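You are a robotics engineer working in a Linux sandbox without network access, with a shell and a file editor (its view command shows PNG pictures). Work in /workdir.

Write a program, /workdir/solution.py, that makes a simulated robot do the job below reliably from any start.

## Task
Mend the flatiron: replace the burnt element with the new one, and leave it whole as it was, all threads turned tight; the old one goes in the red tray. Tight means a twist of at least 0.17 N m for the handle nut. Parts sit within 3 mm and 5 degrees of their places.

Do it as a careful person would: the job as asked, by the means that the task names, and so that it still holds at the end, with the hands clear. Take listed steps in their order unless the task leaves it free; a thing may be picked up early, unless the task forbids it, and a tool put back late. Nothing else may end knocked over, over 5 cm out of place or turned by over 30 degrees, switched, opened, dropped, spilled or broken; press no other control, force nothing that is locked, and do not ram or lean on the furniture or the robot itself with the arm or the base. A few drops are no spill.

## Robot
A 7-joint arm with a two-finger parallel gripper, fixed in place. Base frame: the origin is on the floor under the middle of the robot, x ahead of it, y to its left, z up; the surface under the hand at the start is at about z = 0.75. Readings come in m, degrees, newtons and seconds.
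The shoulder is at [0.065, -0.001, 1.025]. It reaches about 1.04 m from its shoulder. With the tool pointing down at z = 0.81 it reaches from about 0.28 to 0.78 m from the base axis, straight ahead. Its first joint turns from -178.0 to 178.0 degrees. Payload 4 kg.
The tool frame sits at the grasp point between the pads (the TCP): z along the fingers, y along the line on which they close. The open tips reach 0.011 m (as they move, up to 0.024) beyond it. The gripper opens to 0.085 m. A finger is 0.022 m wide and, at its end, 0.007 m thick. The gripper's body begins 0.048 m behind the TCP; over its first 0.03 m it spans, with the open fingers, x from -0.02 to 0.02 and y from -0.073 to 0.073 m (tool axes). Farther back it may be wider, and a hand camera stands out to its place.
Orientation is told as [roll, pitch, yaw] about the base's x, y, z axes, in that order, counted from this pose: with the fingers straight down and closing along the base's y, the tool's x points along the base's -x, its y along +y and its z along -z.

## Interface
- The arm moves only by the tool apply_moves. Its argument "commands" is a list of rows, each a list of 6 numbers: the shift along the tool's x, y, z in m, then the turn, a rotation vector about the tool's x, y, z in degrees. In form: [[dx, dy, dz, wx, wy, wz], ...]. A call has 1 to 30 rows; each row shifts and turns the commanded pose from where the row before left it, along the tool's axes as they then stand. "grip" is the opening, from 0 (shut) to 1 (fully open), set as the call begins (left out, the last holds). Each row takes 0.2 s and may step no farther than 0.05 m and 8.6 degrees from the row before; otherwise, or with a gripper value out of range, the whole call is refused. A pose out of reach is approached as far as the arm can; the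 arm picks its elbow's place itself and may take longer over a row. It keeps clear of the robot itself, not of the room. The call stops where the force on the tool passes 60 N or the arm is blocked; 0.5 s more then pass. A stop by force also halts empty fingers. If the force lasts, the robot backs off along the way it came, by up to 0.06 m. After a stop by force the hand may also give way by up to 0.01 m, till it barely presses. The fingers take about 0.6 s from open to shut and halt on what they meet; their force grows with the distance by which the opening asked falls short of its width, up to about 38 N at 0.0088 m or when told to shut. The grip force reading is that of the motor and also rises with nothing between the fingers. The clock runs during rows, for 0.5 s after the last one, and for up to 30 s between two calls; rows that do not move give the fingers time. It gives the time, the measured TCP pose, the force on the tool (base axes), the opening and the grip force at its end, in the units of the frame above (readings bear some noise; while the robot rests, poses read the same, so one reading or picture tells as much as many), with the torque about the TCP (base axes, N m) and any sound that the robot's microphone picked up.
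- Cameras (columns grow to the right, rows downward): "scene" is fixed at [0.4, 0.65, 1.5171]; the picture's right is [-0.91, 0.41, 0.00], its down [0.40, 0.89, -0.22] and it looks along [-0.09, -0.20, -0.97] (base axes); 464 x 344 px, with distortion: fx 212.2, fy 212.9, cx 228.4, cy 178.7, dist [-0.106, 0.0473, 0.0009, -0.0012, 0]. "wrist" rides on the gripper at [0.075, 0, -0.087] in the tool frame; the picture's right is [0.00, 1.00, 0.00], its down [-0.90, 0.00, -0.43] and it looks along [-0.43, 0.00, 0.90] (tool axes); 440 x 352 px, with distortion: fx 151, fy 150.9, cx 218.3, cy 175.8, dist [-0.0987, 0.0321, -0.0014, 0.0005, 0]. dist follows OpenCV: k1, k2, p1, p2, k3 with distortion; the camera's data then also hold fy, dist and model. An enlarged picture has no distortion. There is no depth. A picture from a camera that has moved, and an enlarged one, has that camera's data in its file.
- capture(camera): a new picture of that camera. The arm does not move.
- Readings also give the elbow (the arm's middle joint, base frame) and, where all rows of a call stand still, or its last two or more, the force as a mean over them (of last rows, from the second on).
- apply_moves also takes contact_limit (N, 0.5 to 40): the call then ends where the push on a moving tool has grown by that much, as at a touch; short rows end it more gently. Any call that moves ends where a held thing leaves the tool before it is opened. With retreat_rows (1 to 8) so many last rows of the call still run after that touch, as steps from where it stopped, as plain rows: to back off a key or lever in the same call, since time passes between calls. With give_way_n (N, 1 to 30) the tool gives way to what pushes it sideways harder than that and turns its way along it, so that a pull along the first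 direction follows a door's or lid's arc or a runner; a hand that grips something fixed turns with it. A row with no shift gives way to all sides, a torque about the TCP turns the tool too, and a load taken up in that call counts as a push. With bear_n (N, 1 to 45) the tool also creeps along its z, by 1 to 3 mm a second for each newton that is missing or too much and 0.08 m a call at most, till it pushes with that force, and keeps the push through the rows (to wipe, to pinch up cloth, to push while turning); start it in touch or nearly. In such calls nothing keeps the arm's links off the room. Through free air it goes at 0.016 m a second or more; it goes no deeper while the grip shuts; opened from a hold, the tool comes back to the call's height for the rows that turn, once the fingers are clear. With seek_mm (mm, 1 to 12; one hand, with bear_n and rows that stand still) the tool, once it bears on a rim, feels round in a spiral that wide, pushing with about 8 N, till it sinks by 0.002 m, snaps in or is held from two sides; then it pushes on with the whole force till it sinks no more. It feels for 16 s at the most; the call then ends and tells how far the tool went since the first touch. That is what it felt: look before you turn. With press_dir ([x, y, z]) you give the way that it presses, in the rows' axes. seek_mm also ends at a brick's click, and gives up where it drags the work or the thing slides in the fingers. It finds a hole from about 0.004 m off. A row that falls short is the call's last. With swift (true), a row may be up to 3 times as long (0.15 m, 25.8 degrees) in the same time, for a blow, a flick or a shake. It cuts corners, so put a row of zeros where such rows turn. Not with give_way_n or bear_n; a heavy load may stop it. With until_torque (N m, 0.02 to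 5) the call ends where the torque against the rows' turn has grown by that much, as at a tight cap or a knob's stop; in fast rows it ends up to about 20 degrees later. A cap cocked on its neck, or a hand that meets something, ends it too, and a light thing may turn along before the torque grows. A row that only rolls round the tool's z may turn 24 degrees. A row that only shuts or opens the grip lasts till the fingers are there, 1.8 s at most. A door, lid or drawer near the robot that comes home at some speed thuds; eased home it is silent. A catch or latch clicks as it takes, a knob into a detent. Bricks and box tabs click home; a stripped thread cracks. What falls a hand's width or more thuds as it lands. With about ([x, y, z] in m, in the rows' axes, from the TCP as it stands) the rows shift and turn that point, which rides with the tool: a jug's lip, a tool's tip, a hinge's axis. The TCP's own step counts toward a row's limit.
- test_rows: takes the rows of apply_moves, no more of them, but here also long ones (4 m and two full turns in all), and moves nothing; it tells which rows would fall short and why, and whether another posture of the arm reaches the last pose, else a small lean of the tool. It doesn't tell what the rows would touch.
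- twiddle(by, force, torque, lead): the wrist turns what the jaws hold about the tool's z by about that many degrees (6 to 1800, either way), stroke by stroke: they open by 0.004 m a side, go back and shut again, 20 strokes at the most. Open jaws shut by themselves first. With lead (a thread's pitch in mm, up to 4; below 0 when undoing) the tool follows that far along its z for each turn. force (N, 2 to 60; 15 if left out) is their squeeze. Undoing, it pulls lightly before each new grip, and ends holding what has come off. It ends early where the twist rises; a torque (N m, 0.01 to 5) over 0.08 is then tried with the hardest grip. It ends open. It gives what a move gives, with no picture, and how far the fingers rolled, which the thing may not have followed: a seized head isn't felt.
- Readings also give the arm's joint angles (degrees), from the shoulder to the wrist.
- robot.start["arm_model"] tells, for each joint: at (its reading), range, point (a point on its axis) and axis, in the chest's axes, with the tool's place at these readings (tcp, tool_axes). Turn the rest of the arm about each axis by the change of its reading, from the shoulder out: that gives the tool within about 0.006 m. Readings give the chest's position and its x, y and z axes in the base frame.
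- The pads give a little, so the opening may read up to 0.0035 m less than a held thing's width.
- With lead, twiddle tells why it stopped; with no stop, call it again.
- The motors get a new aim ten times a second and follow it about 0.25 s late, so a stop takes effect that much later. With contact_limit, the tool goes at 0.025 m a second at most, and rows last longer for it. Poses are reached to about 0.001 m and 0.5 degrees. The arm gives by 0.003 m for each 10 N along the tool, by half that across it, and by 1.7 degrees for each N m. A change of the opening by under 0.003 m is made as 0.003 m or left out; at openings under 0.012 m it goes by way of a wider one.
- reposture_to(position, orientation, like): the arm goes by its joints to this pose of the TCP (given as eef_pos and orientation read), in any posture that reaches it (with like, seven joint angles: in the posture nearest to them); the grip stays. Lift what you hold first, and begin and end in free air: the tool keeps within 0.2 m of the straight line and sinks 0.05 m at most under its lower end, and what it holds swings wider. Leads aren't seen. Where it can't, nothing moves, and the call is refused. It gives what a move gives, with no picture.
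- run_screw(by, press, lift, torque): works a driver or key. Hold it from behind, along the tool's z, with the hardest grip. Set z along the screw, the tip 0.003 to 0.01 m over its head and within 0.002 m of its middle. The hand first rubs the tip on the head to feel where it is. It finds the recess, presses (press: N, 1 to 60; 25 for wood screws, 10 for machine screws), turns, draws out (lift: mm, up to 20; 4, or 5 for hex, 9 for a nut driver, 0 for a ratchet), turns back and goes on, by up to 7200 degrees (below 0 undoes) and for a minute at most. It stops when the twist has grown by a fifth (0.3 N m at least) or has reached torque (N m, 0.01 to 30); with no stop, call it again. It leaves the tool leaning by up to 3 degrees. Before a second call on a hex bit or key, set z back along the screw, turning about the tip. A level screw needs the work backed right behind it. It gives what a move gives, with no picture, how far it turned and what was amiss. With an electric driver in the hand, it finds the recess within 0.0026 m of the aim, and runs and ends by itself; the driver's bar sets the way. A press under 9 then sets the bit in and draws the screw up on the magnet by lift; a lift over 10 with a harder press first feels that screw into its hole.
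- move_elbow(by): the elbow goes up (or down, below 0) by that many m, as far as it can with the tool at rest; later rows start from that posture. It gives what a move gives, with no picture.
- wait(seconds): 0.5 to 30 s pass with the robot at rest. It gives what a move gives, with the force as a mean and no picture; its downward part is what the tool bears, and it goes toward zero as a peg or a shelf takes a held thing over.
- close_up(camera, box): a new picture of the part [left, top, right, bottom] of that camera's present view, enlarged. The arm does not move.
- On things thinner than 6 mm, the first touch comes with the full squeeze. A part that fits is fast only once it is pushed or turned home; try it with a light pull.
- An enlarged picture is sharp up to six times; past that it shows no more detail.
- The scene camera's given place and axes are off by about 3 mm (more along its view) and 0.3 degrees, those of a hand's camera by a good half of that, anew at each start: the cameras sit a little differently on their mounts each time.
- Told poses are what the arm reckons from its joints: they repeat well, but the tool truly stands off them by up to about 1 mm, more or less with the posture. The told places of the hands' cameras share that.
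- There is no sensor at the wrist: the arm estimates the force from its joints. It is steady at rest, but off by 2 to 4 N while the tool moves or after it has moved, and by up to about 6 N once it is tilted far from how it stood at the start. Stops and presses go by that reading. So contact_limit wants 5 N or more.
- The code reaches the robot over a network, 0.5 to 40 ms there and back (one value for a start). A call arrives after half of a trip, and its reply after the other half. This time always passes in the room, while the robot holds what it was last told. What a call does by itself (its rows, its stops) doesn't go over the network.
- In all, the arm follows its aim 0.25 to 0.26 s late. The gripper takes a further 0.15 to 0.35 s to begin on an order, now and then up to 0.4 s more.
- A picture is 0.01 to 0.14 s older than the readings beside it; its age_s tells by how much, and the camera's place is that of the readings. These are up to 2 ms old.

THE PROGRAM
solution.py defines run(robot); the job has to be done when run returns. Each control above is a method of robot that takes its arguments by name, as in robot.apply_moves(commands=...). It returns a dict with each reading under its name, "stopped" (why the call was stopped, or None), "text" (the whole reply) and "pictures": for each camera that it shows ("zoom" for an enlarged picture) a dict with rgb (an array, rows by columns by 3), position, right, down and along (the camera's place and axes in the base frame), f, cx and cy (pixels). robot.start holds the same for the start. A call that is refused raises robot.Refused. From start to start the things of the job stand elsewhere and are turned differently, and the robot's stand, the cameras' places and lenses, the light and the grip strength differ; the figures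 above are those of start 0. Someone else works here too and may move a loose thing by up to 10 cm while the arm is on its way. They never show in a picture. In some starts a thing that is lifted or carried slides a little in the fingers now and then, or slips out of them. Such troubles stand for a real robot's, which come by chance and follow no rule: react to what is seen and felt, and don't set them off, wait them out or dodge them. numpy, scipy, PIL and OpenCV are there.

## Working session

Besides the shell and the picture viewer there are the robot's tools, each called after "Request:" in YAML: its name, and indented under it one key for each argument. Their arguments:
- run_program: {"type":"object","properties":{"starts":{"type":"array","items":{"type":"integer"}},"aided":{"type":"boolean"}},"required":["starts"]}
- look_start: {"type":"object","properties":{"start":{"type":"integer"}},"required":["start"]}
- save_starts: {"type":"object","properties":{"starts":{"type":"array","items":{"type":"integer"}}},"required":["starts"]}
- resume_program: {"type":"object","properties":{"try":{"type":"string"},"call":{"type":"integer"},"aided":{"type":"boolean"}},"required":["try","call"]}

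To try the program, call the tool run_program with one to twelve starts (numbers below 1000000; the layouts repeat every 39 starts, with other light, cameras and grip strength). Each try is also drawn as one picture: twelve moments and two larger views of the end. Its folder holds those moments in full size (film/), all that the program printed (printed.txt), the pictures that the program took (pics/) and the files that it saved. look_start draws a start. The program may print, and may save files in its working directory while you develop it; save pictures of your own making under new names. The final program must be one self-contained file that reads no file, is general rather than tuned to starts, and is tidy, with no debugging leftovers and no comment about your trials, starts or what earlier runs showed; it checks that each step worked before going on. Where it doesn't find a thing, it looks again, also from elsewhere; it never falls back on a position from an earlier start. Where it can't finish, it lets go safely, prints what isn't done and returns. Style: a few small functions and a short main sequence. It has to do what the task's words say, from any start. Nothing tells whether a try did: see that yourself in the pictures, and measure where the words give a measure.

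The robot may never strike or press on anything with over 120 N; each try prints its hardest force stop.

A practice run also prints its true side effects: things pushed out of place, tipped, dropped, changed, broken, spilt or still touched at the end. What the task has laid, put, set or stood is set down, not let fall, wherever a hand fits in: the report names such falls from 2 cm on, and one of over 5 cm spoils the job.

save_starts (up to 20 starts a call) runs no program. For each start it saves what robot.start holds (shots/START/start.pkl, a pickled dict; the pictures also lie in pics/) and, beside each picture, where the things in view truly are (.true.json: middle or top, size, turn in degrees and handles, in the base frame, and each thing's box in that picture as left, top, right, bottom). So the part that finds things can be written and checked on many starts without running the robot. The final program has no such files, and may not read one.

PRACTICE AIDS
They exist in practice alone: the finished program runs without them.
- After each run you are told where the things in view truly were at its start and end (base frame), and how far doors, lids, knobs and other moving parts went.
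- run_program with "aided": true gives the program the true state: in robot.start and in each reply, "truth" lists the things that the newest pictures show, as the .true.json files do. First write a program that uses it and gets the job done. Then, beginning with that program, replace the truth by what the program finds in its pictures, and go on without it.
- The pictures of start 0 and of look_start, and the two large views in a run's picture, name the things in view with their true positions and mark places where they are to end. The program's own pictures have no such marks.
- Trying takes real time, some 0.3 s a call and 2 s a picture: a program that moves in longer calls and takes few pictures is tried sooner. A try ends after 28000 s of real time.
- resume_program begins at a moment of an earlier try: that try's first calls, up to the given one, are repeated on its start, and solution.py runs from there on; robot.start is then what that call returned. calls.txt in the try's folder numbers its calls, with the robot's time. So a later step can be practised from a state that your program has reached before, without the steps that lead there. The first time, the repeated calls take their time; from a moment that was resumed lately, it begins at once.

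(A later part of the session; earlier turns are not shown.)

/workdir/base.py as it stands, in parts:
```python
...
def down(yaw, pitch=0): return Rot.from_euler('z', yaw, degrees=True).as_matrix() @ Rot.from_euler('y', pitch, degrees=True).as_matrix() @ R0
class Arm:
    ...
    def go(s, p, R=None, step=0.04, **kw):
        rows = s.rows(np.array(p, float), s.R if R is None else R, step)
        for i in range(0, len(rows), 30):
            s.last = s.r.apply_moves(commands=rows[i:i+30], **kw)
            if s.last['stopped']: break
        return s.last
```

```bash
cd /workdir; ls runs/004_start12 runs/004_start12/*/; cat runs/004_start12/calls.txt | cut -c1-200
```

```text
runs/004_start12:
calls.txt
film
film.png
pics
printed.txt
solution.py

runs/004_start12/film/:
00_0s.png
01_0s.png
02_7s.png
03_7s.png
04_7s.png
05_7s.png
06_13s.png
07_13s.png
08_13s.png
09_13s.png
10_17s.png
11_17s.png

runs/004_start12/pics/:
000_scene.json
000_scene.png
000_wrist.json
000_wrist.png
001_zoom.json
001_zoom.png
003_wrist.json
003_wrist.png
004_zoom.json
004_zoom.png
005_zoom.json
005_zoom.png
006_zoom.json
006_zoom.png
007_zoom.json
007_zoom.png
008_zoom.json
008_zoom.png
011_wrist.json
011_wrist.png
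012_zoom.json
012_zoom.png
014_wrist.json
014_wrist.png
015_zoom.json
015_zoom.png
019_wrist.json
019_wrist.png
020_zoom.json
020_zoom.png
1 0.1 s close_up
2 2.7 s apply_moves
3 2.8 s capture
4 2.8 s close_up
5 2.8 s close_up
6 2.8 s close_up
7 2.9 s close_up
8 2.9 s close_up
9 6.6 s apply_moves
10 6.6 s capture
11 6.6 s close_up
12 10.4 s apply_moves
13 10.4 s capture
14 10.4 s close_up
15 12.9 s apply_moves
16 14.6 s apply_moves
17 14.6 s capture
18 14.6 s close_up
19 16.9 s apply_moves
```

View /workdir/runs/004_start12/film.png

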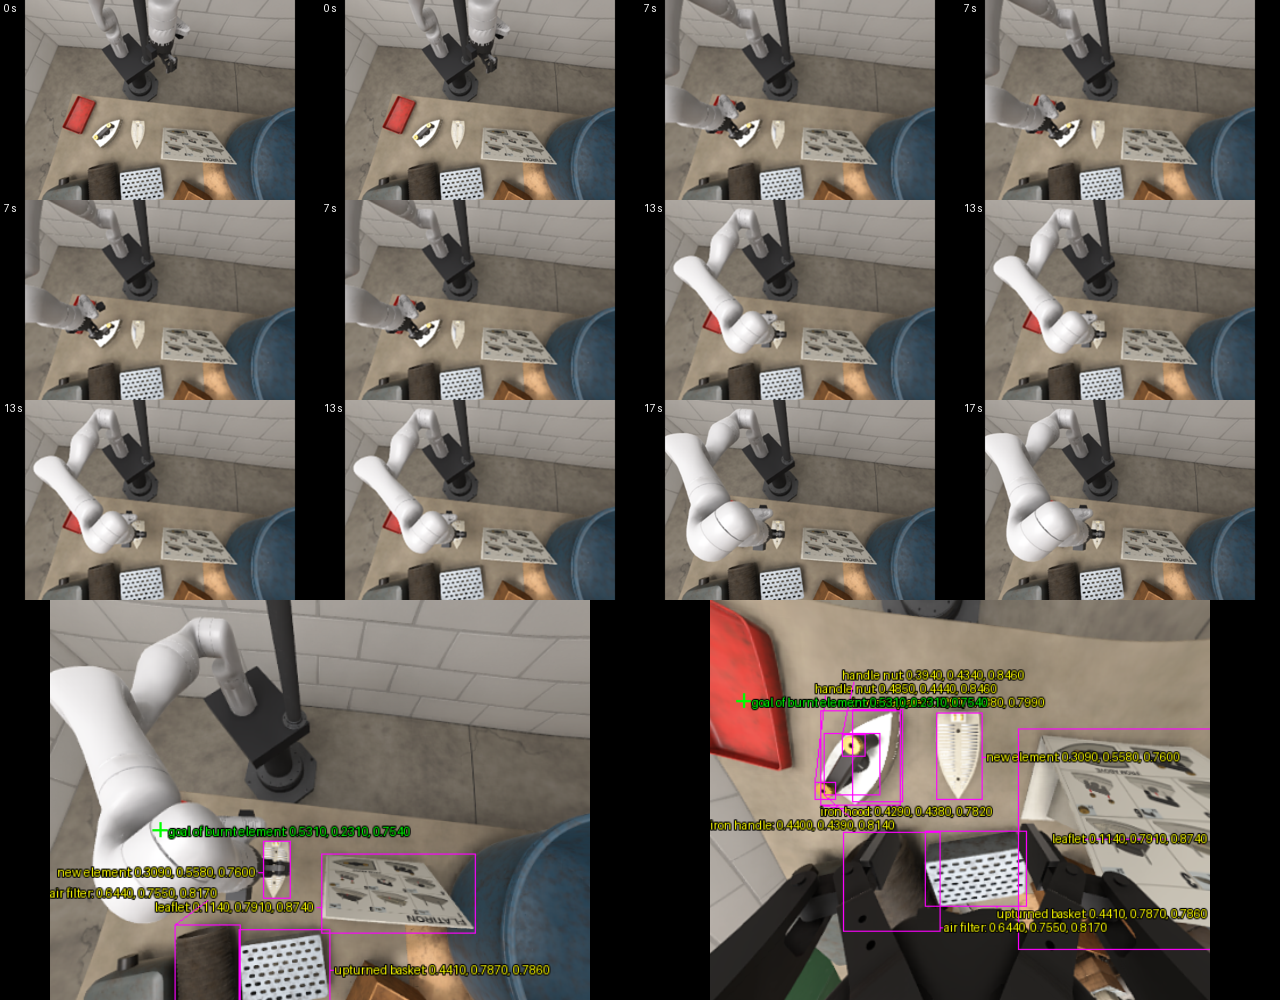

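```bash
cd /workdir; cat > mm.py <<'E'
import sys, cv2, numpy as np, os
# mm.py out cols scale files...
out, cols, sc = sys.argv[1], int(sys.argv[2]), float(sys.argv[3])
ims=[]
for f in sys.argv[4:]:
    im=cv2.imread(f); im=cv2.resize(im,None,fx=sc,fy=sc,interpolation=cv2.INTER_CUBIC if sc>1 else cv2.INTER_AREA)
    cv2.putText(im,os.path.basename(f)[:-4],(3,14),0,0.45,(0,255,255),1); ims.append(im)
H=max(i.shape[0] for i in ims); W=max(i.shape[1] for i in ims)
ims=[cv2.copyMakeBorder(i,0,H-i.shape[0],0,W-i.shape[1],0) for i in ims]
while len(ims)%cols: ims.append(np.zeros_like(ims[0]))
cv2.imwrite(out,np.vstack([np.hstack(ims[i:i+cols]) for i in range(0,len(ims),cols)]))
E
P=runs/004_start12/pics; python3 mm.py view/a.png 3 1.3 $P/001_zoom.png $P/003_wrist.png $P/004_zoom.png $P/005_zoom.png $P/006_zoom.png $P/007_zoom.png;  python3 mm.py view/b.png 3 1.3 $P/011_wrist.png $P/014_wrist.png $P/019_wrist.png $P/012_zoom.png $P/015_zoom.png $P/020_zoom.png
```

```text
(no output)
```

View /workdir/view/a.png

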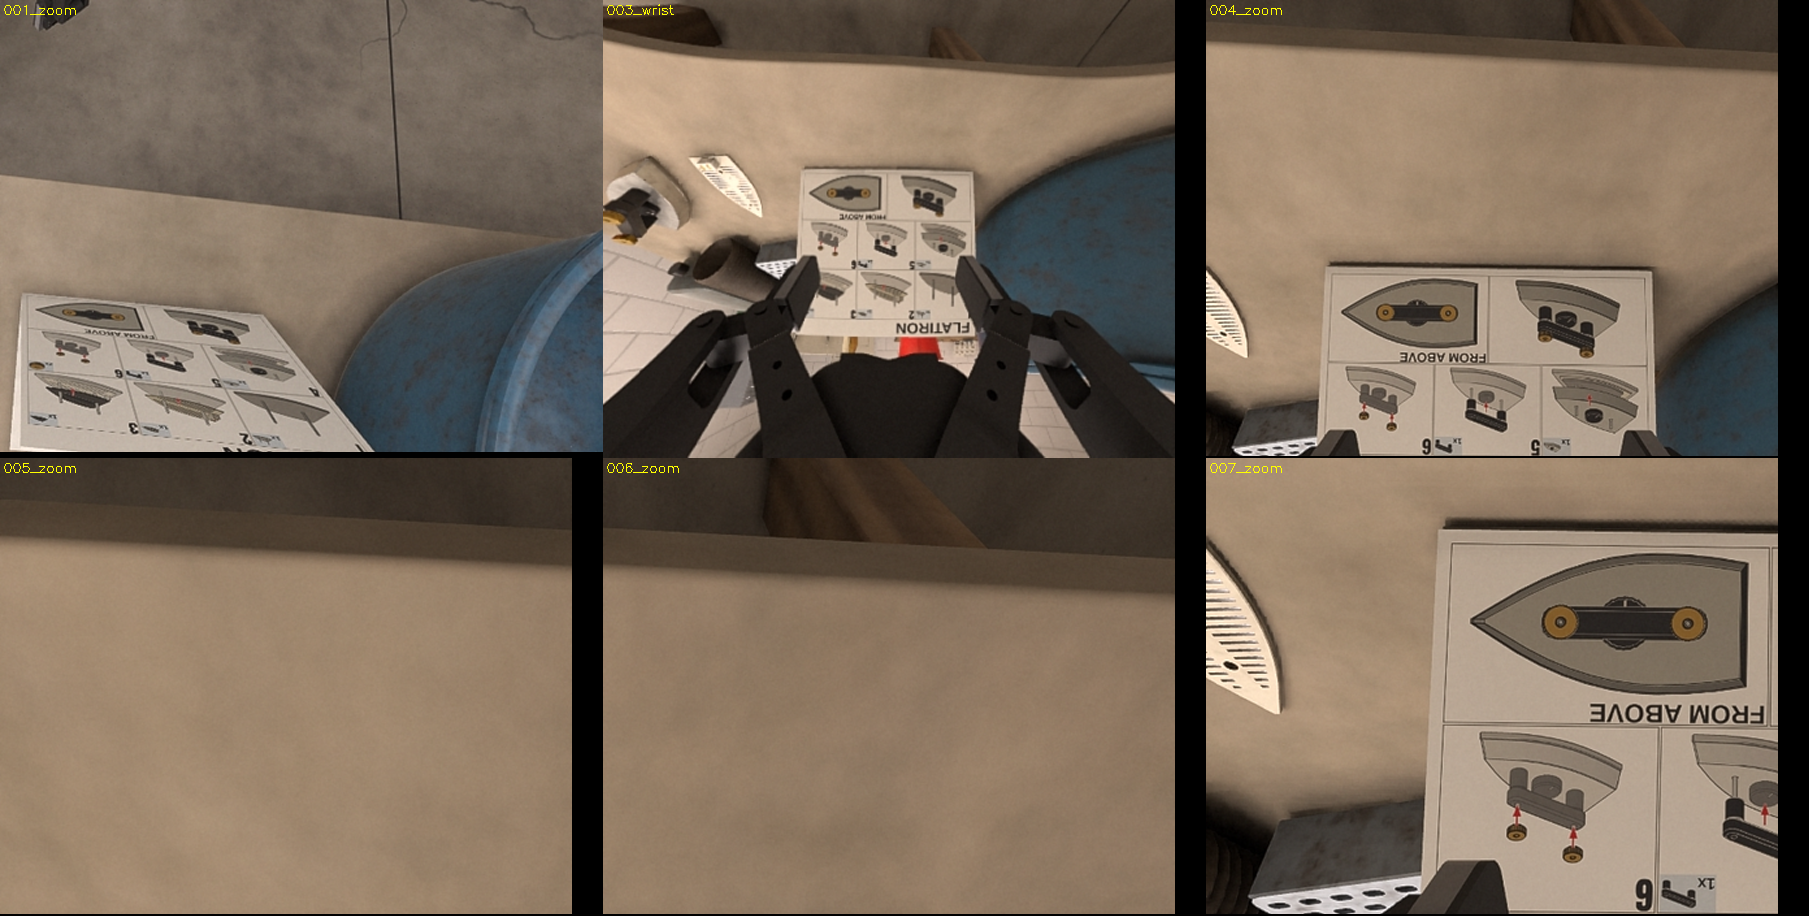

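View /workdir/view/b.png

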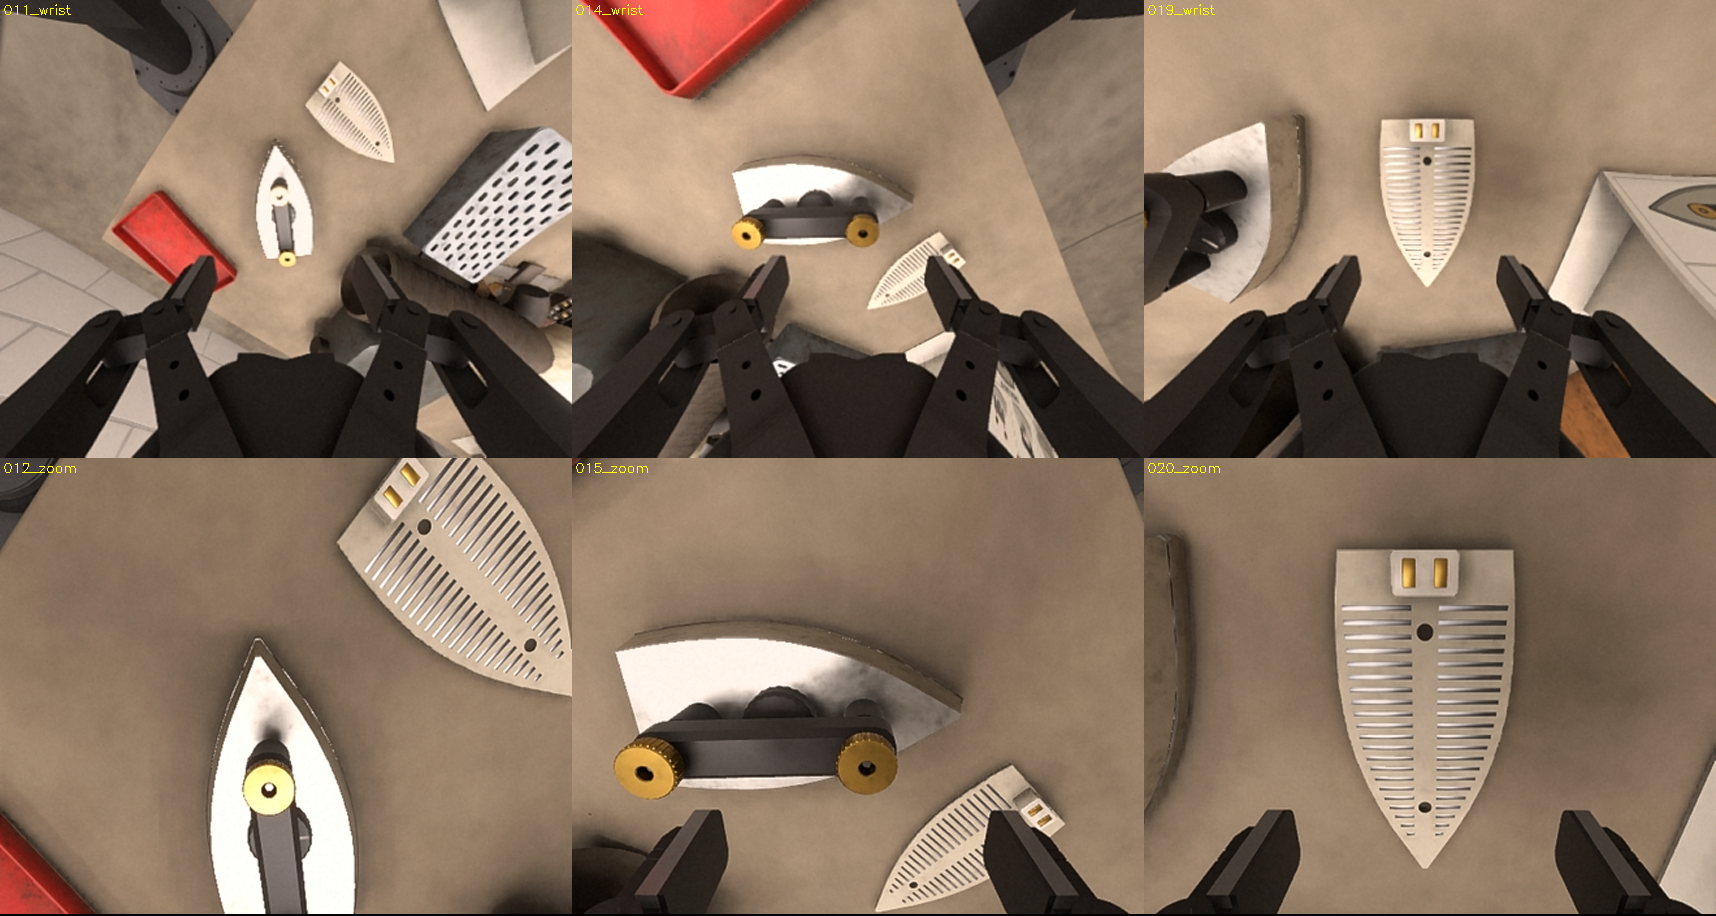

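```bash
cd /workdir; cat base.py > solution.py; cat >> solution.py <<'E'
def run(robot):
    a = Arm(robot)
    n = np.array([np.cos(np.radians(47)), np.sin(np.radians(47)), 0])
    L = np.array([0.11,0.79,0.87])
    r = a.go(L - 0.12*n + [0,0,0.17], down(47, -55)); print(r['text'])
    r = robot.capture(camera='wrist')
    for x in (135,190,245):
      for y in (100,145,190):
        r = robot.close_up(camera='wrist', box=[x,y,x+75,y+60])
E
```

```text
(no output)
```

Request:
run_program:
  starts: [12]
  aided: true

```text
start 12: the program ran to its end; ended at 4 s after 11 calls; force stops 0; side effects: none; picture: runs/005_start12/film.png
truly, at the start (base frame, m): iron soleplate middle [0.429, 0.438, 0.799], turned -173.0 degrees; iron hood middle [0.429, 0.438, 0.782], turned -173.0 degrees; iron handle middle [0.44, 0.439, 0.814], turned -173.0 degrees; new element middle [0.309, 0.558, 0.76], turned 50.0 degrees; handle nut middle [0.485, 0.444, 0.846], turned -173.0 degrees; handle nut middle [0.394, 0.434, 0.846], turned -173.0 degrees; red tray top [0.531, 0.231, 0.754], turned 123.0 degrees; leaflet middle [0.114, 0.791, 0.874], turned -43.0 degrees
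truly, at the end (base frame, m): iron soleplate middle [0.429, 0.438, 0.799], turned -173.0 degrees; iron hood middle [0.429, 0.438, 0.782], turned -173.0 degrees; iron handle middle [0.44, 0.439, 0.814], turned -173.0 degrees; new element middle [0.309, 0.558, 0.76], turned 50.0 degrees; handle nut middle [0.485, 0.444, 0.846], turned -173.0 degrees; handle nut middle [0.394, 0.434, 0.846], turned -173.0 degrees; red tray top [0.531, 0.231, 0.754], turned 123.0 degrees; leaflet middle [0.114, 0.791, 0.874], turned -43.0 degrees
clock: 3.6
eef_pos: [0.0288, 0.7021, 1.0401]
orientation: [-0.2, -54.9, 47.3]
force: [-2.6, -1.6, -0.9]
wrist_torque: [0.19, -0.14, -0.36]
opening: 0.0853
finger_force: 0.1
joint angles: [105.5, 40.4, -10.8, 74.3, 69.5, 60.5, 80.1]
elbow: [-0.0081, 0.263, 1.3457]
joints allow a turn about the tool's z of: [20.0, -90.0]
chest position: [0.0, 0.0002, 1.0248]
chest axes: [[1.0, 0.0, 0.0], [0.0, 1.0, 0.0], [0.0, 0.0, 1.0]]
```

```bash
cd /workdir; P=runs/005_start12/pics; ls $P; python3 - <<'E'
import cv2,glob,numpy as np
fs=sorted(glob.glob('/workdir/runs/005_start12/pics/*zoom.png'))
ims=[cv2.imread(f) for f in fs]
g=np.hstack([np.vstack(ims[i*3:i*3+3]) for i in range(3)])
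cv2.imwrite('/workdir/view/a.png',g[::-1,::-1])
E
```

```text
000_scene.json
000_scene.png
000_wrist.json
000_wrist.png
002_wrist.json
002_wrist.png
003_zoom.json
003_zoom.png
004_zoom.json
004_zoom.png
005_zoom.json
005_zoom.png
006_zoom.json
006_zoom.png
007_zoom.json
007_zoom.png
008_zoom.json
008_zoom.png
009_zoom.json
009_zoom.png
010_zoom.json
010_zoom.png
011_zoom.json
011_zoom.png
```

View /workdir/view/a.png

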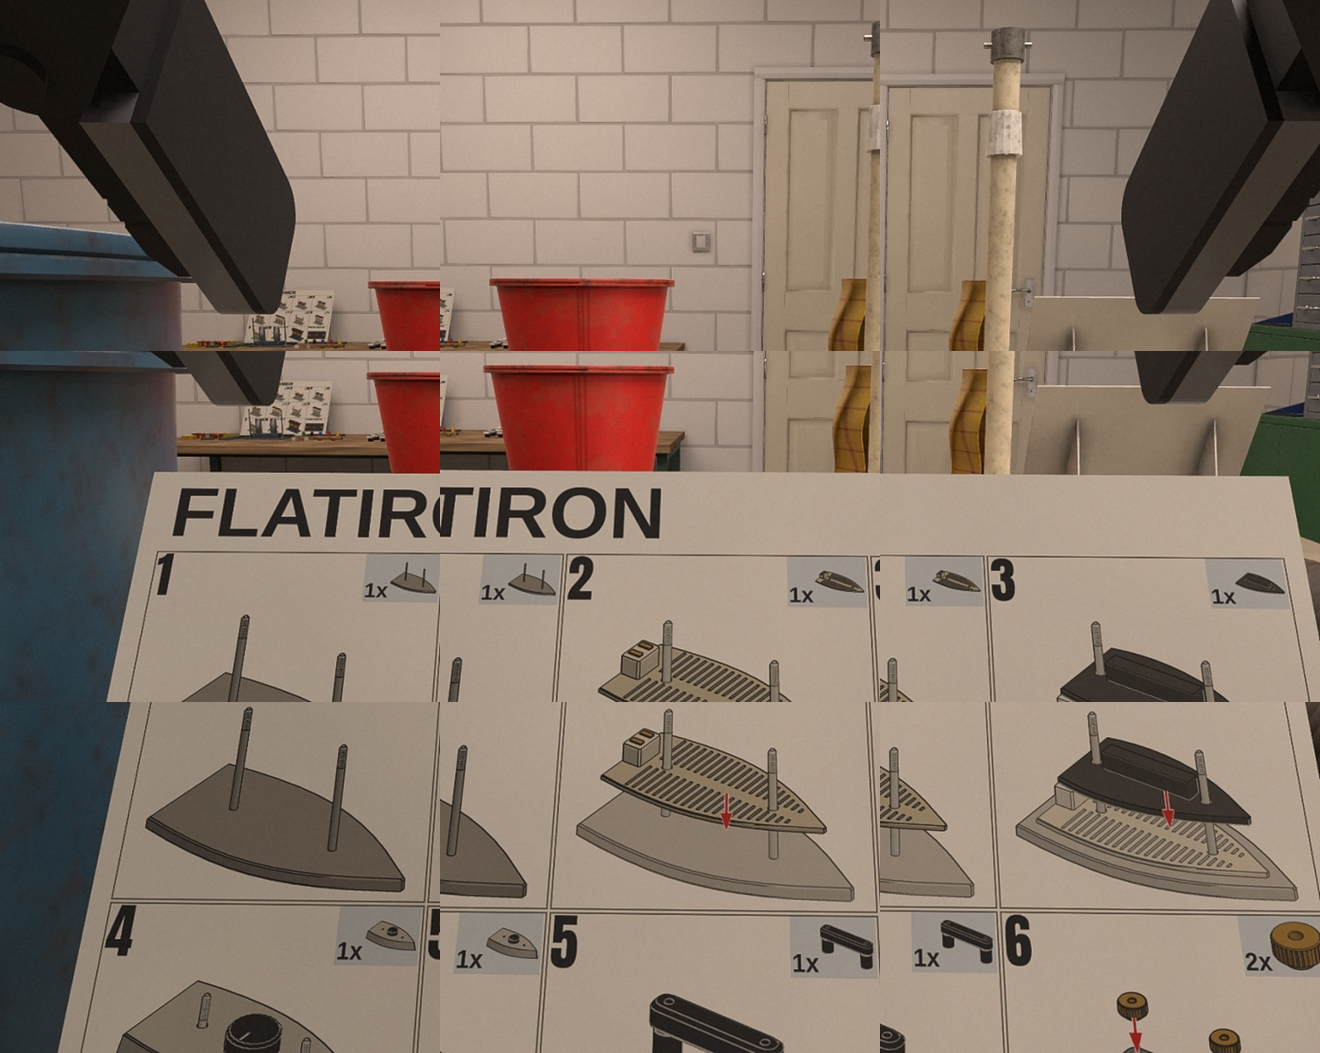

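```bash
cd /workdir; cat > ortho.py <<'E'
import pickle, numpy as np, cv2, json
def project(pic, P):
    d = P - pic['position']
    z = d @ pic['along']; x = d @ pic['right'] / z; y = d @ pic['down'] / z
    if 'dist' in pic:
        k1,k2,p1,p2,k3 = pic['dist']; r2 = x*x+y*y; g = 1+r2*(k1+r2*(k2+r2*k3))
        x, y = x*g+2*p1*x*y+p2*(r2+2*x*x), y*g+p1*(r2+2*y*y)+2*p2*x*y
    return np.stack([pic['f']*x+pic['cx'], pic.get('fy',pic['f'])*y+pic['cy']],-1)
ims=[]
for s in range(39):
    d=pickle.load(open(f'shots/{s}/start.pkl','rb'))
    u,v=np.meshgrid(np.arange(-0.55,0.5,0.004),np.arange(0.95,0.2,-0.004))
    c=np.sqrt(.5)
    P=np.stack([c*v+c*u,c*v-c*u,0*u+0.75],-1)
    uv=project(d['pictures']['scene'],P).astype(np.float32)
    im=cv2.remap(d['pictures']['scene']['rgb'][...,::-1],uv[...,0],uv[...,1],cv2.INTER_LINEAR)
    for r in (0.3,0.78): cv2.circle(im,(int(.55/.004),int(.95/.004)),int(r/.004),(0,255,0),1)
    cv2.putText(im,str(s),(5,20),0,0.6,(0,255,255),2); ims.append(im)
while len(ims)%7: ims.append(np.zeros_like(ims[0]))
cv2.imwrite('view/a.png',np.vstack([np.hstack(ims[i:i+7]) for i in range(0,len(ims),7)]))
E
python3 ortho.py
```

```text
(no output)
```

View /workdir/view/a.png

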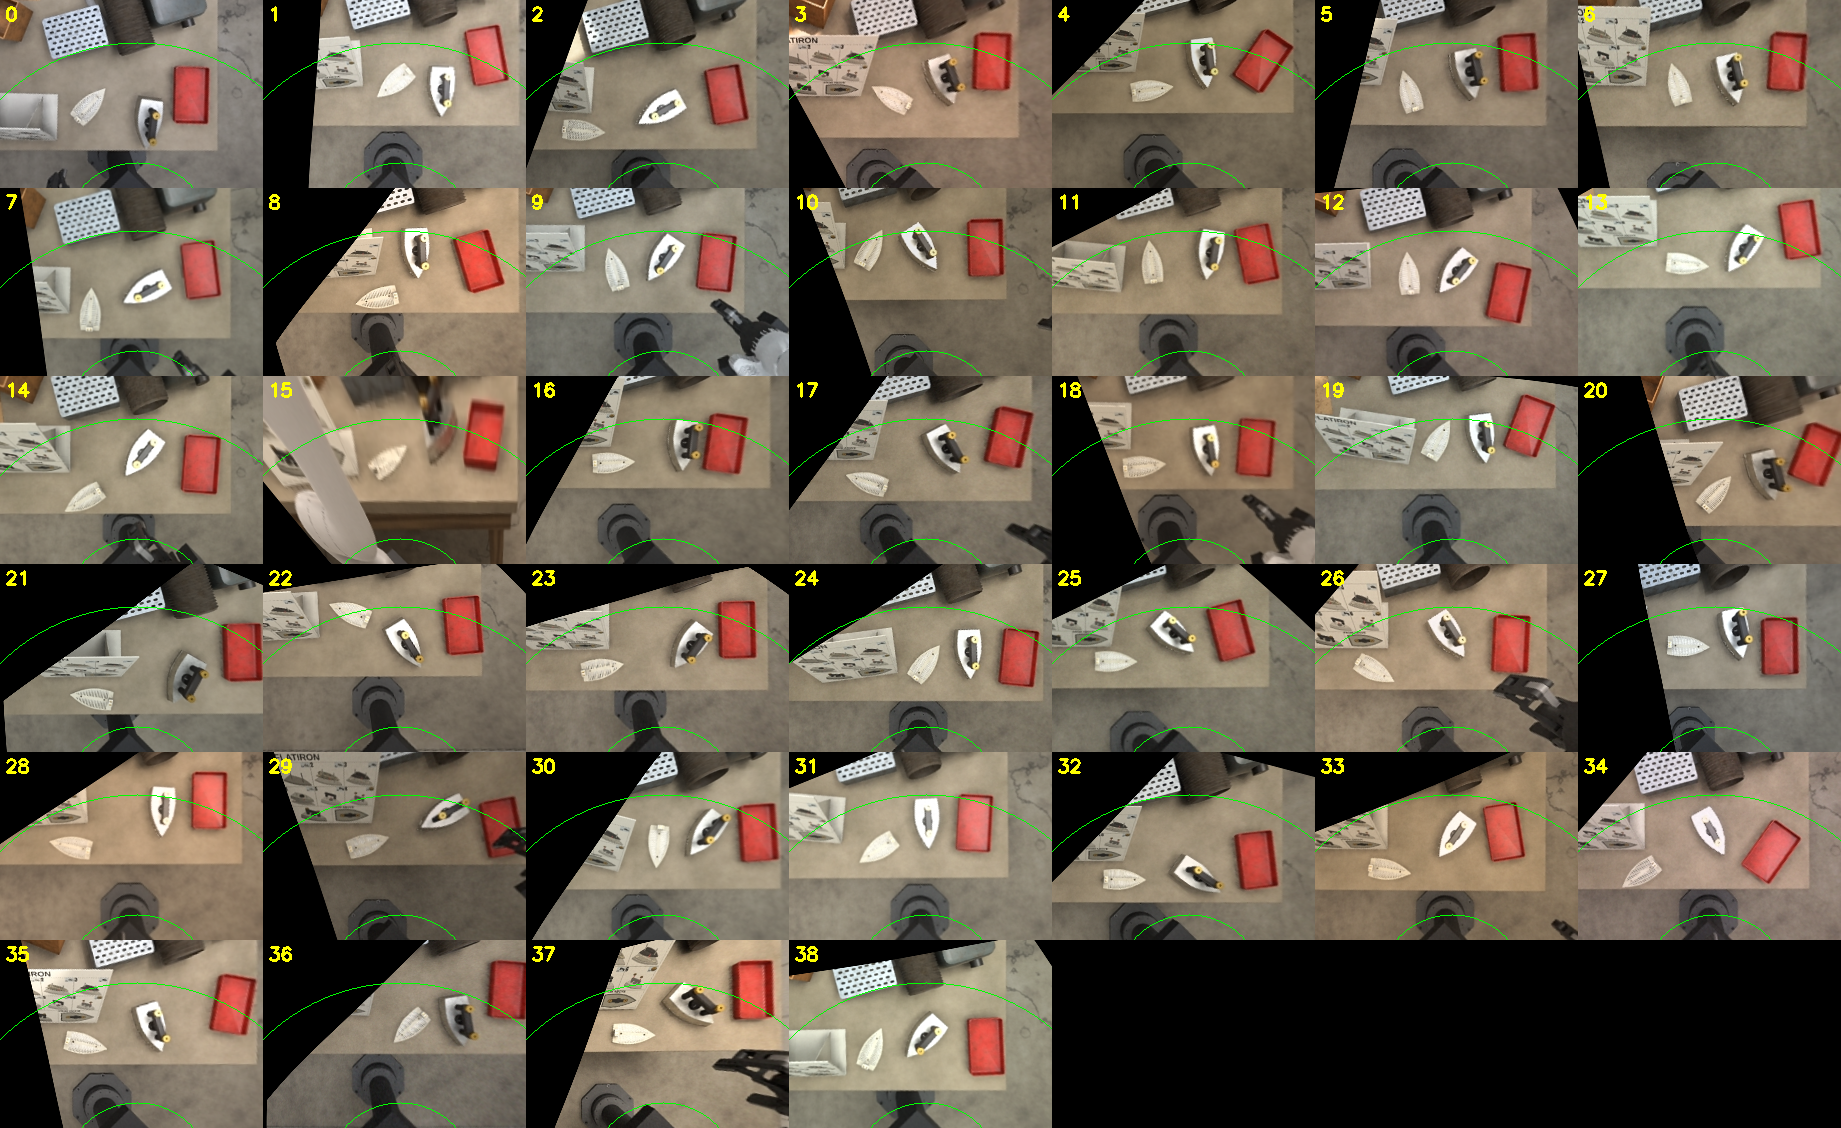

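```bash
cd /workdir; cat >> base.py <<'E'
def show(tag, r):
    print('##', tag, '|', ' | '.join(l for l in r['text'].split('\n') if not l.startswith(('chest','elbow'))))
def truth(r, *names):
    for t in r.get('truth') or []:
        if not names or any(n in t['name'] for n in names): print('   T', t)
def T(r, name):
    return [t for t in r['truth'] if t['name'] == name]
def V(*a): return np.array(a, float)
def still(n): return [[0.0]*6]*n
E
cat base.py > solution.py; cat >> solution.py <<'E'
def run(robot):
    a = Arm(robot)
    nuts = [np.array(t['centre']) for t in T(robot.start,'handle nut')]
    spots = [V(0.33,0.33,0), V(0.37,0.29,0)]
    for n, sp in zip(nuts, spots):
        a.go([n[0],n[1],0.95], down(7), grip=0.5)
        r = a.go([n[0],n[1],0.89]); show('above', r)
        robot.close_up(camera='wrist', box=[165,140,275,228])
        r = a.go([n[0],n[1],0.865], step=0.01, contact_limit=8); show('at', r)
        for k in range(4):
            r = a.last = robot.twiddle(by=-1800, force=30, torque=0.6, lead=-1.0); show('tw', r)
            r2 = robot.close_up(camera='wrist', box=[165,140,275,228]); truth(robot.capture(camera='wrist'), 'nut', 'sole')
            if r['finger_force'] > 5: break
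        r = a.go(a.p + [0,0,0.04], step=0.01); show('lift', r)
        robot.close_up(camera='wrist', box=[165,140,275,228])
        a.go([sp[0],sp[1],0.91], down(7))
        a.go([sp[0],sp[1],0.79])
        r = a.go([sp[0],sp[1],0.76], step=0.01, contact_limit=6); show('put', r)
        a.last = robot.apply_moves(commands=still(3), grip=0.5)
        a.go([sp[0],sp[1],0.81]); robot.close_up(camera='wrist', box=[165,110,275,198])
        a.go([sp[0],sp[1],0.95])
    truth(robot.capture(camera='scene'))
E
```

```text
(no output)
```

Request:
run_program:
  starts: [12]
  aided: true

```text
start 12: the program ran to its end; ended at 449 s after 45 calls; force stops 0; side effects: none; picture: runs/006_start12/film.png
truly, at the start (base frame, m): iron soleplate middle [0.429, 0.438, 0.799], turned -173.0 degrees; iron hood middle [0.429, 0.438, 0.782], turned -173.0 degrees; iron handle middle [0.44, 0.439, 0.814], turned -173.0 degrees; new element middle [0.309, 0.558, 0.76], turned 50.0 degrees; handle nut middle [0.485, 0.444, 0.846], turned -173.0 degrees; handle nut middle [0.394, 0.434, 0.846], turned -173.0 degrees; red tray top [0.531, 0.231, 0.754], turned 123.0 degrees; leaflet middle [0.114, 0.791, 0.874], turned -43.0 degrees
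truly, at the end (base frame, m): iron soleplate middle [0.429, 0.438, 0.799], turned -174.0 degrees; iron hood middle [0.43, 0.438, 0.782], turned -173.0 degrees; iron handle middle [0.44, 0.439, 0.814], turned -173.0 degrees; new element middle [0.309, 0.558, 0.76], turned 50.0 degrees; handle nut middle [0.33, 0.33, 0.757], turned -175.0 degrees; handle nut middle [0.369, 0.289, 0.757], turned -175.0 degrees; red tray top [0.531, 0.231, 0.754], turned 123.0 degrees; red tray middle [0.531, 0.231, 0.764], turned -57.0 degrees
inger_force: 42.9 | joint angles: [25.5, 52.6, -55.1, 77.6, 43.4, 71.4, 162.9] | fingers rolled: -720.0 | strokes: 5 | stopped: it has come off its thread and is still held
   T {'name': 'iron soleplate', 'centre': [0.429, 0.438, 0.799], 'size': [0.2, 0.104, 0.098], 'yaw': -174.0, 'tilt': 0, 'foot_top_z': [0.75, 0.847]}
   T {'name': 'handle nut', 'centre': [0.33, 0.33, 0.757], 'size': [0.025, 0.025, 0.014], 'yaw': -175.0, 'tilt': 0, 'foot_top_z': [0.75, 0.764]}
   T {'name': 'handle nut', 'centre': [0.394, 0.434, 0.857], 'size': [0.025, 0.025, 0.014], 'yaw': -117.0, 'tilt': 0, 'foot_top_z': [0.85, 0.865]}
## lift | clock: 440.1 | eef_pos: [0.3947, 0.4342, 0.9208] | orientation: [0.0, -0.3, 66.0] | force: [-0.1, -0.6, -2.7] | wrist_torque: [0.14, -0.04, -0.21] | opening: 0.0248 | finger_force: 43.1 | joint angles: [25.3, 50.0, -56.6, 74.4, 41.2, 76.3, 164.9] | joints allow a turn about the tool's z of: [360.0, -20.0]
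## put | clock: 444.6 | eef_pos: [0.37, 0.29, 0.7799] | orientation: [0.1, 0.1, 7.4] | force: [0.0, -2.2, 0.9] | wrist_torque: [0.23, 0.08, -0.09] | opening: 0.0248 | finger_force: 42.6 | joint angles: [18.5, 44.5, -36.8, 109.2, 40.6, 40.0, 107.6] | joints allow a turn about the tool's z of: [360.0, -90.0] | stopped in row 3: the force on the tool changed by as much as was asked; the commanded pose now lies on the row's line, as far along as the tool got
   T {'name': 'iron soleplate', 'centre': [0.429, 0.438, 0.799], 'size': [0.2, 0.104, 0.098], 'yaw': -174.0, 'tilt': 0, 'foot_top_z': [0.75, 0.847]}
   T {'name': 'iron hood', 'centre': [0.43, 0.438, 0.782], 'size': [0.197, 0.102, 0.042], 'yaw': -173.0, 'tilt': 0, 'foot_top_z': [0.761, 0.803]}
   T {'name': 'iron handle', 'centre': [0.44, 0.439, 0.814], 'size': [0.12, 0.024, 0.05], 'yaw': -173.0, 'tilt': 0, 'foot_top_z': [0.789, 0.839]}
   T {'name': 'new element', 'centre': [0.309, 0.558, 0.76], 'size': [0.168, 0.082, 0.02], 'yaw': 50.0, 'tilt': 0, 'foot_top_z': [0.75, 0.77]}
   T {'name': 'handle nut', 'centre': [0.33, 0.33, 0.757], 'size': [0.025, 0.025, 0.014], 'yaw': -175.0, 'tilt': 0, 'foot_top_z': [0.75, 0.764]}
   T {'name': 'handle nut', 'centre': [0.369, 0.289, 0.757], 'size': [0.025, 0.025, 0.014], 'yaw': -175.0, 'tilt': 0, 'foot_top_z': [0.75, 0.764]}
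   T {'name': 'red tray', 'top': [0.531, 0.231, 0.754], 'size': [0.12, 0.21], 'yaw': 123.0}
   T {'name': 'red tray', 'centre': [0.531, 0.231, 0.764], 'size': [0.13, 0.22, 0.028], 'yaw': -57.0, 'tilt': 0, 'foot_top_z': [0.75, 0.778]}
```

```bash
cd /workdir; grep -v "'name': 'iron sole" runs/006_start12/printed.txt | cut -c1-520 | head -32; P=runs/006_start12/pics; ls $P | grep png | tr '\n' ' '
```

```text
## above | clock: 3.9 | eef_pos: [0.4859, 0.4438, 0.8903] | orientation: [0.1, 0.0, 7.0] | force: [0.7, -0.6, -0.6] | wrist_torque: [0.15, 0.05, -0.03] | opening: 0.0424 | finger_force: 0.0 | joint angles: [48.7, 48.9, 6.0, 60.0, -4.8, 71.3, 143.7] | joints allow a turn about the tool's z of: [350.0, -50.0]
## at | clock: 5.5 | eef_pos: [0.4844, 0.444, 0.8652] | orientation: [0.1, 0.0, 6.9] | force: [0.3, -0.9, -0.2] | wrist_torque: [0.14, 0.02, 0.01] | opening: 0.0424 | finger_force: 0.1 | joint angles: [48.7, 50.1, 5.5, 62.3, -4.6, 67.7, 143.6] | joints allow a turn about the tool's z of: [350.0, -60.0]
## tw | clock: 76.0 | eef_pos: [0.4852, 0.4446, 0.8698] | orientation: [0.5, -0.2, 47.2] | force: [-0.1, -1.0, -0.8] | mean force: [-0.09, -0.89, -0.95] | wrist_torque: [0.19, 0.09, -0.15] | opening: 0.0375 | finger_force: 0.2 | joint angles: [30.8, 55.0, -36.2, 60.7, 29.9, 72.5, 163.8] | fingers rolled: -760.0 | strokes: 5
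   T {'name': 'handle nut', 'centre': [0.485, 0.444, 0.848], 'size': [0.025, 0.025, 0.014], 'yaw': -134.0, 'tilt': 0, 'foot_top_z': [0.841, 0.855]}
   T {'name': 'handle nut', 'centre': [0.394, 0.434, 0.846], 'size': [0.025, 0.025, 0.014], 'yaw': -173.0, 'tilt': 0, 'foot_top_z': [0.839, 0.853]}
## tw | clock: 146.3 | eef_pos: [0.4853, 0.4448, 0.872] | orientation: [0.0, -0.1, 46.8] | force: [0.0, -0.9, -2.2] | mean force: [0.08, -0.9, -2.16] | wrist_torque: [-0.05, 0.01, -0.15] | opening: 0.0375 | finger_force: 0.0 | joint angles: [29.2, 56.4, -42.0, 60.3, 35.4, 74.6, 160.5] | fingers rolled: -720.0 | strokes: 5
   T {'name': 'handle nut', 'centre': [0.485, 0.444, 0.85], 'size': [0.025, 0.025, 0.014], 'yaw': -135.0, 'tilt': 0, 'foot_top_z': [0.843, 0.857]}
   T {'name': 'handle nut', 'centre': [0.394, 0.434, 0.846], 'size': [0.025, 0.025, 0.014], 'yaw': -173.0, 'tilt': 0, 'foot_top_z': [0.839, 0.853]}
## tw | clock: 214.4 | eef_pos: [0.4854, 0.4439, 0.881] | orientation: [0.4, -0.8, 46.4] | force: [0.0, -0.7, -2.9] | wrist_torque: [0.13, 0.08, -0.2] | opening: 0.0248 | finger_force: 42.8 | joint angles: [28.0, 56.0, -44.2, 60.8, 36.5, 74.9, 159.5] | fingers rolled: -720.0 | strokes: 5 | stopped: it has come off its thread and is still held
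   T {'name': 'handle nut', 'centre': [0.486, 0.444, 0.857], 'size': [0.025, 0.025, 0.014], 'yaw': -136.0, 'tilt': 0, 'foot_top_z': [0.85, 0.864]}
   T {'name': 'handle nut', 'centre': [0.394, 0.434, 0.846], 'size': [0.025, 0.025, 0.014], 'yaw': -173.0, 'tilt': 0, 'foot_top_z': [0.839, 0.853]}
## lift | clock: 215.9 | eef_pos: [0.4852, 0.4443, 0.9211] | orientation: [0.4, -0.7, 46.4] | force: [-0.4, -0.7, -4.0] | wrist_torque: [0.16, -0.06, -0.21] | opening: 0.0248 | finger_force: 43.1 | joint angles: [28.5, 53.9, -45.0, 57.0, 35.2, 80.1, 161.0] | joints allow a turn about the tool's z of: [360.0, -20.0]
## put | clock: 220.2 | eef_pos: [0.3299, 0.3302, 0.7804] | orientation: [0.2, 0.1, 7.3] | force: [-1.1, 0.2, 0.4] | wrist_torque: [-0.03, -0.1, -0.06] | opening: 0.0248 | finger_force: 42.4 | joint angles: [29.0, 43.0, -32.0, 109.1, 35.4, 38.0, 104.5] | joints allow a turn about the tool's z of: [360.0, -100.0] | stopped in row 2: the force on the tool changed by as much as was asked; the commanded pose now lies on the row's line, as far along as the tool got
## above | clock: 226.1 | eef_pos: [0.3943, 0.4346, 0.8909] | orientation: [-0.4, 0.1, 6.8] | force: [-0.7, 0.0, 0.3] | wrist_torque: [0.13, -0.06, -0.17] | opening: 0.0429 | finger_force: 0.1 | joint angles: [32.5, 46.2, -38.6, 76.4, 29.3, 67.7, 113.3] | joints allow a turn about the tool's z of: [350.0, -80.0]
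## at | clock: 227.7 | eef_pos: [0.3936, 0.4336, 0.8656] | orientation: [-0.3, 0.1, 6.9] | force: [1.1, 0.2, -0.4] | wrist_torque: [0.12, 0.26, -0.08] | opening: 0.0429 | finger_force: 0.0 | joint angles: [32.6, 47.7, -37.8, 78.6, 30.4, 64.2, 112.3] | joints allow a turn about the tool's z of: [350.0, -80.0]
## tw | clock: 299.7 | eef_pos: [0.3941, 0.4346, 0.869] | orientation: [0.2, 0.2, 66.8] | force: [0.6, -1.5, -1.4] | mean force: [0.6, -1.58, -1.4] | wrist_torque: [0.35, 0.12, -0.16] | opening: 0.0375 | finger_force: 0.0 | joint angles: [25.8, 53.5, -54.2, 77.9, 43.5, 70.5, 163.8] | fingers rolled: -780.0 | strokes: 5
   T {'name': 'handle nut', 'centre': [0.33, 0.33, 0.757], 'size': [0.025, 0.025, 0.014], 'yaw': -175.0, 'tilt': 0, 'foot_top_z': [0.75, 0.764]}
   T {'name': 'handle nut', 'centre': [0.394, 0.434, 0.848], 'size': [0.025, 0.025, 0.014], 'yaw': -114.0, 'tilt': 0, 'foot_top_z': [0.841, 0.855]}
## tw | clock: 370.6 | eef_pos: [0.3938, 0.4342, 0.8724] | orientation: [-0.4, 0.0, 66.3] | force: [-0.2, -1.1, -1.5] | mean force: [-0.25, -1.06, -1.49] | wrist_torque: [0.16, -0.03, -0.19] | opening: 0.0375 | finger_force: 0.0 | joint angles: [26.0, 53.1, -54.4, 78.1, 44.0, 70.8, 162.7] | fingers rolled: -720.0 | strokes: 5
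   T {'name': 'handle nut', 'centre': [0.33, 0.33, 0.757], 'size': [0.025, 0.025, 0.014], 'yaw': -175.0, 'tilt': 0, 'foot_top_z': [0.75, 0.764]}
   T {'name': 'handle nut', 'centre': [0.394, 0.434, 0.85], 'size': [0.025, 0.025, 0.014], 'yaw': -115.0, 'tilt': 0, 'foot_top_z': [0.843, 0.857]}
## tw | clock: 438.5 | eef_pos: [0.3942, 0.4349, 0.8805] | orientation: [0.0, -0.3, 66.0] | force: [0.2, -1.2, -3.5] | wrist_torque: [0.22, 0.08, -0.11] | opening: 0.0248 | finger_force: 42.9 | joint angles: [25.5, 52.6, -55.1, 77.6, 43.4, 71.4, 162.9] | fingers rolled: -720.0 | strokes: 5 | stopped: it has come off its thread and is still held
   T {'name': 'handle nut', 'centre': [0.33, 0.33, 0.757], 'size': [0.025, 0.025, 0.014], 'yaw': -175.0, 'tilt': 0, 'foot_top_z': [0.75, 0.764]}
   T {'name': 'handle nut', 'centre': [0.394, 0.434, 0.857], 'size': [0.025, 0.025, 0.014], 'yaw': -117.0, 'tilt': 0, 'foot_top_z': [0.85, 0.865]}
## lift | clock: 440.1 | eef_pos: [0.3947, 0.4342, 0.9208] | orientation: [0.0, -0.3, 66.0] | force: [-0.1, -0.6, -2.7] | wrist_torque: [0.14, -0.04, -0.21] | opening: 0.0248 | finger_force: 43.1 | joint angles: [25.3, 50.0, -56.6, 74.4, 41.2, 76.3, 164.9] | joints allow a turn about the tool's z of: [360.0, -20.0]
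## put | clock: 444.6 | eef_pos: [0.37, 0.29, 0.7799] | orientation: [0.1, 0.1, 7.4] | force: [0.0, -2.2, 0.9] | wrist_torque: [0.23, 0.08, -0.09] | opening: 0.0248 | finger_force: 42.6 | joint angles: [18.5, 44.5, -36.8, 109.2, 40.6, 40.0, 107.6] | joints allow a turn about the tool's z of: [360.0, -90.0] | stopped in row 3: the force on the tool changed by as much as was asked; the commanded pose now lies on the row's line, as far along as the tool got
   T {'name': 'iron hood', 'centre': [0.43, 0.438, 0.782], 'size': [0.197, 0.102, 0.042], 'yaw': -173.0, 'tilt': 0, 'foot_top_z': [0.761, 0.803]}
   T {'name': 'iron handle', 'centre': [0.44, 0.439, 0.814], 'size': [0.12, 0.024, 0.05], 'yaw': -173.0, 'tilt': 0, 'foot_top_z': [0.789, 0.839]}
   T {'name': 'new element', 'centre': [0.309, 0.558, 0.76], 'size': [0.168, 0.082, 0.02], 'yaw': 50.0, 'tilt': 0, 'foot_top_z': [0.75, 0.77]}
   T {'name': 'handle nut', 'centre': [0.33, 0.33, 0.757], 'size': [0.025, 0.025, 0.014], 'yaw': -175.0, 'tilt': 0, 'foot_top_z': [0.75, 0.764]}
   T {'name': 'handle nut', 'centre': [0.369, 0.289, 0.757], 'size': [0.025, 0.025, 0.014], 'yaw': -175.0, 'tilt': 0, 'foot_top_z': [0.75, 0.764]}
   T {'name': 'red tray', 'top': [0.531, 0.231, 0.754], 'size': [0.12, 0.21], 'yaw': 123.0}
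000_scene.png 000_wrist.png 003_zoom.png 008_zoom.png 009_wrist.png 012_zoom.png 013_wrist.png 016_zoom.png 017_wrist.png 019_zoom.png 025_zoom.png 030_zoom.png 034_zoom.png 035_wrist.png 038_zoom.png 039_wrist.png 042_zoom.png 043_wrist.png 045_zoom.png 051_zoom.png 053_scene.png 
```

```bash
cd /workdir; P=runs/006_start12/pics; python3 mm.py view/a.png 3 1 $P/003_zoom.png $P/008_zoom.png $P/016_zoom.png $P/019_zoom.png $P/025_zoom.png $P/045_zoom.png; tail -2 runs/006_start12/calls.txt
cat base.py > solution.py; cat >> solution.py <<'E'
import pickle
def views(a, c, yaw, tag):
    robot = a.r; out = []
    for dy, z, back in ((0, 0.90, 0.03), (90, 0.90, 0.03), (-90,0.90,0.03), (45,0.89,-0.06)):
        R = down(yaw+dy)
        a.go([c[0],c[1],z] + R[:,0]*back, R)
        p = robot.capture(camera='wrist'); 
        out.append((p['pictures']['wrist'], p['truth'], p['eef_pos'], p['orientation']))
        p = robot.close_up(camera='wrist', box=[110,60,330,236])
        out.append((p['pictures']['zoom'], p.get('truth'), None, None))
    pickle.dump(out, open(tag+'.pkl','wb'))
def run(robot):
    a = Arm(robot)
    c = V(0.44,0.439,0)
    views(a, c, 7, 'handle')
    a.go([c[0],c[1],0.90], down(7), grip=0.5)
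    r = a.go([c[0],c[1],0.848], step=0.01, contact_limit=8); show('at', r)
    r = a.last = robot.apply_moves(commands=still(5), grip=0); show('grip', r)
    r = a.go(a.p+[0,0,0.08], step=0.01); show('lift', r); truth(robot.capture(camera='wrist'), 'iron')
    robot.close_up(camera='wrist', box=[110,60,330,236])
    a.go([0.23,0.40,0.93], down(-43))
    a.go([0.23,0.40,0.825])
    r = a.go([0.23,0.40,0.80], step=0.01, contact_limit=6); show('put', r)
    a.last = robot.apply_moves(commands=still(3), grip=0.7)
    a.go([0.23,0.40,0.9]); truth(robot.capture(camera='wrist'), 'iron')
    robot.close_up(camera='wrist', box=[110,60,330,236])
    a.last = robot.apply_moves(commands=still(3), grip=1)
    views(a, c, 7, 'hood')
E
```

```text
44 448.6 s apply_moves
45 448.6 s capture
```

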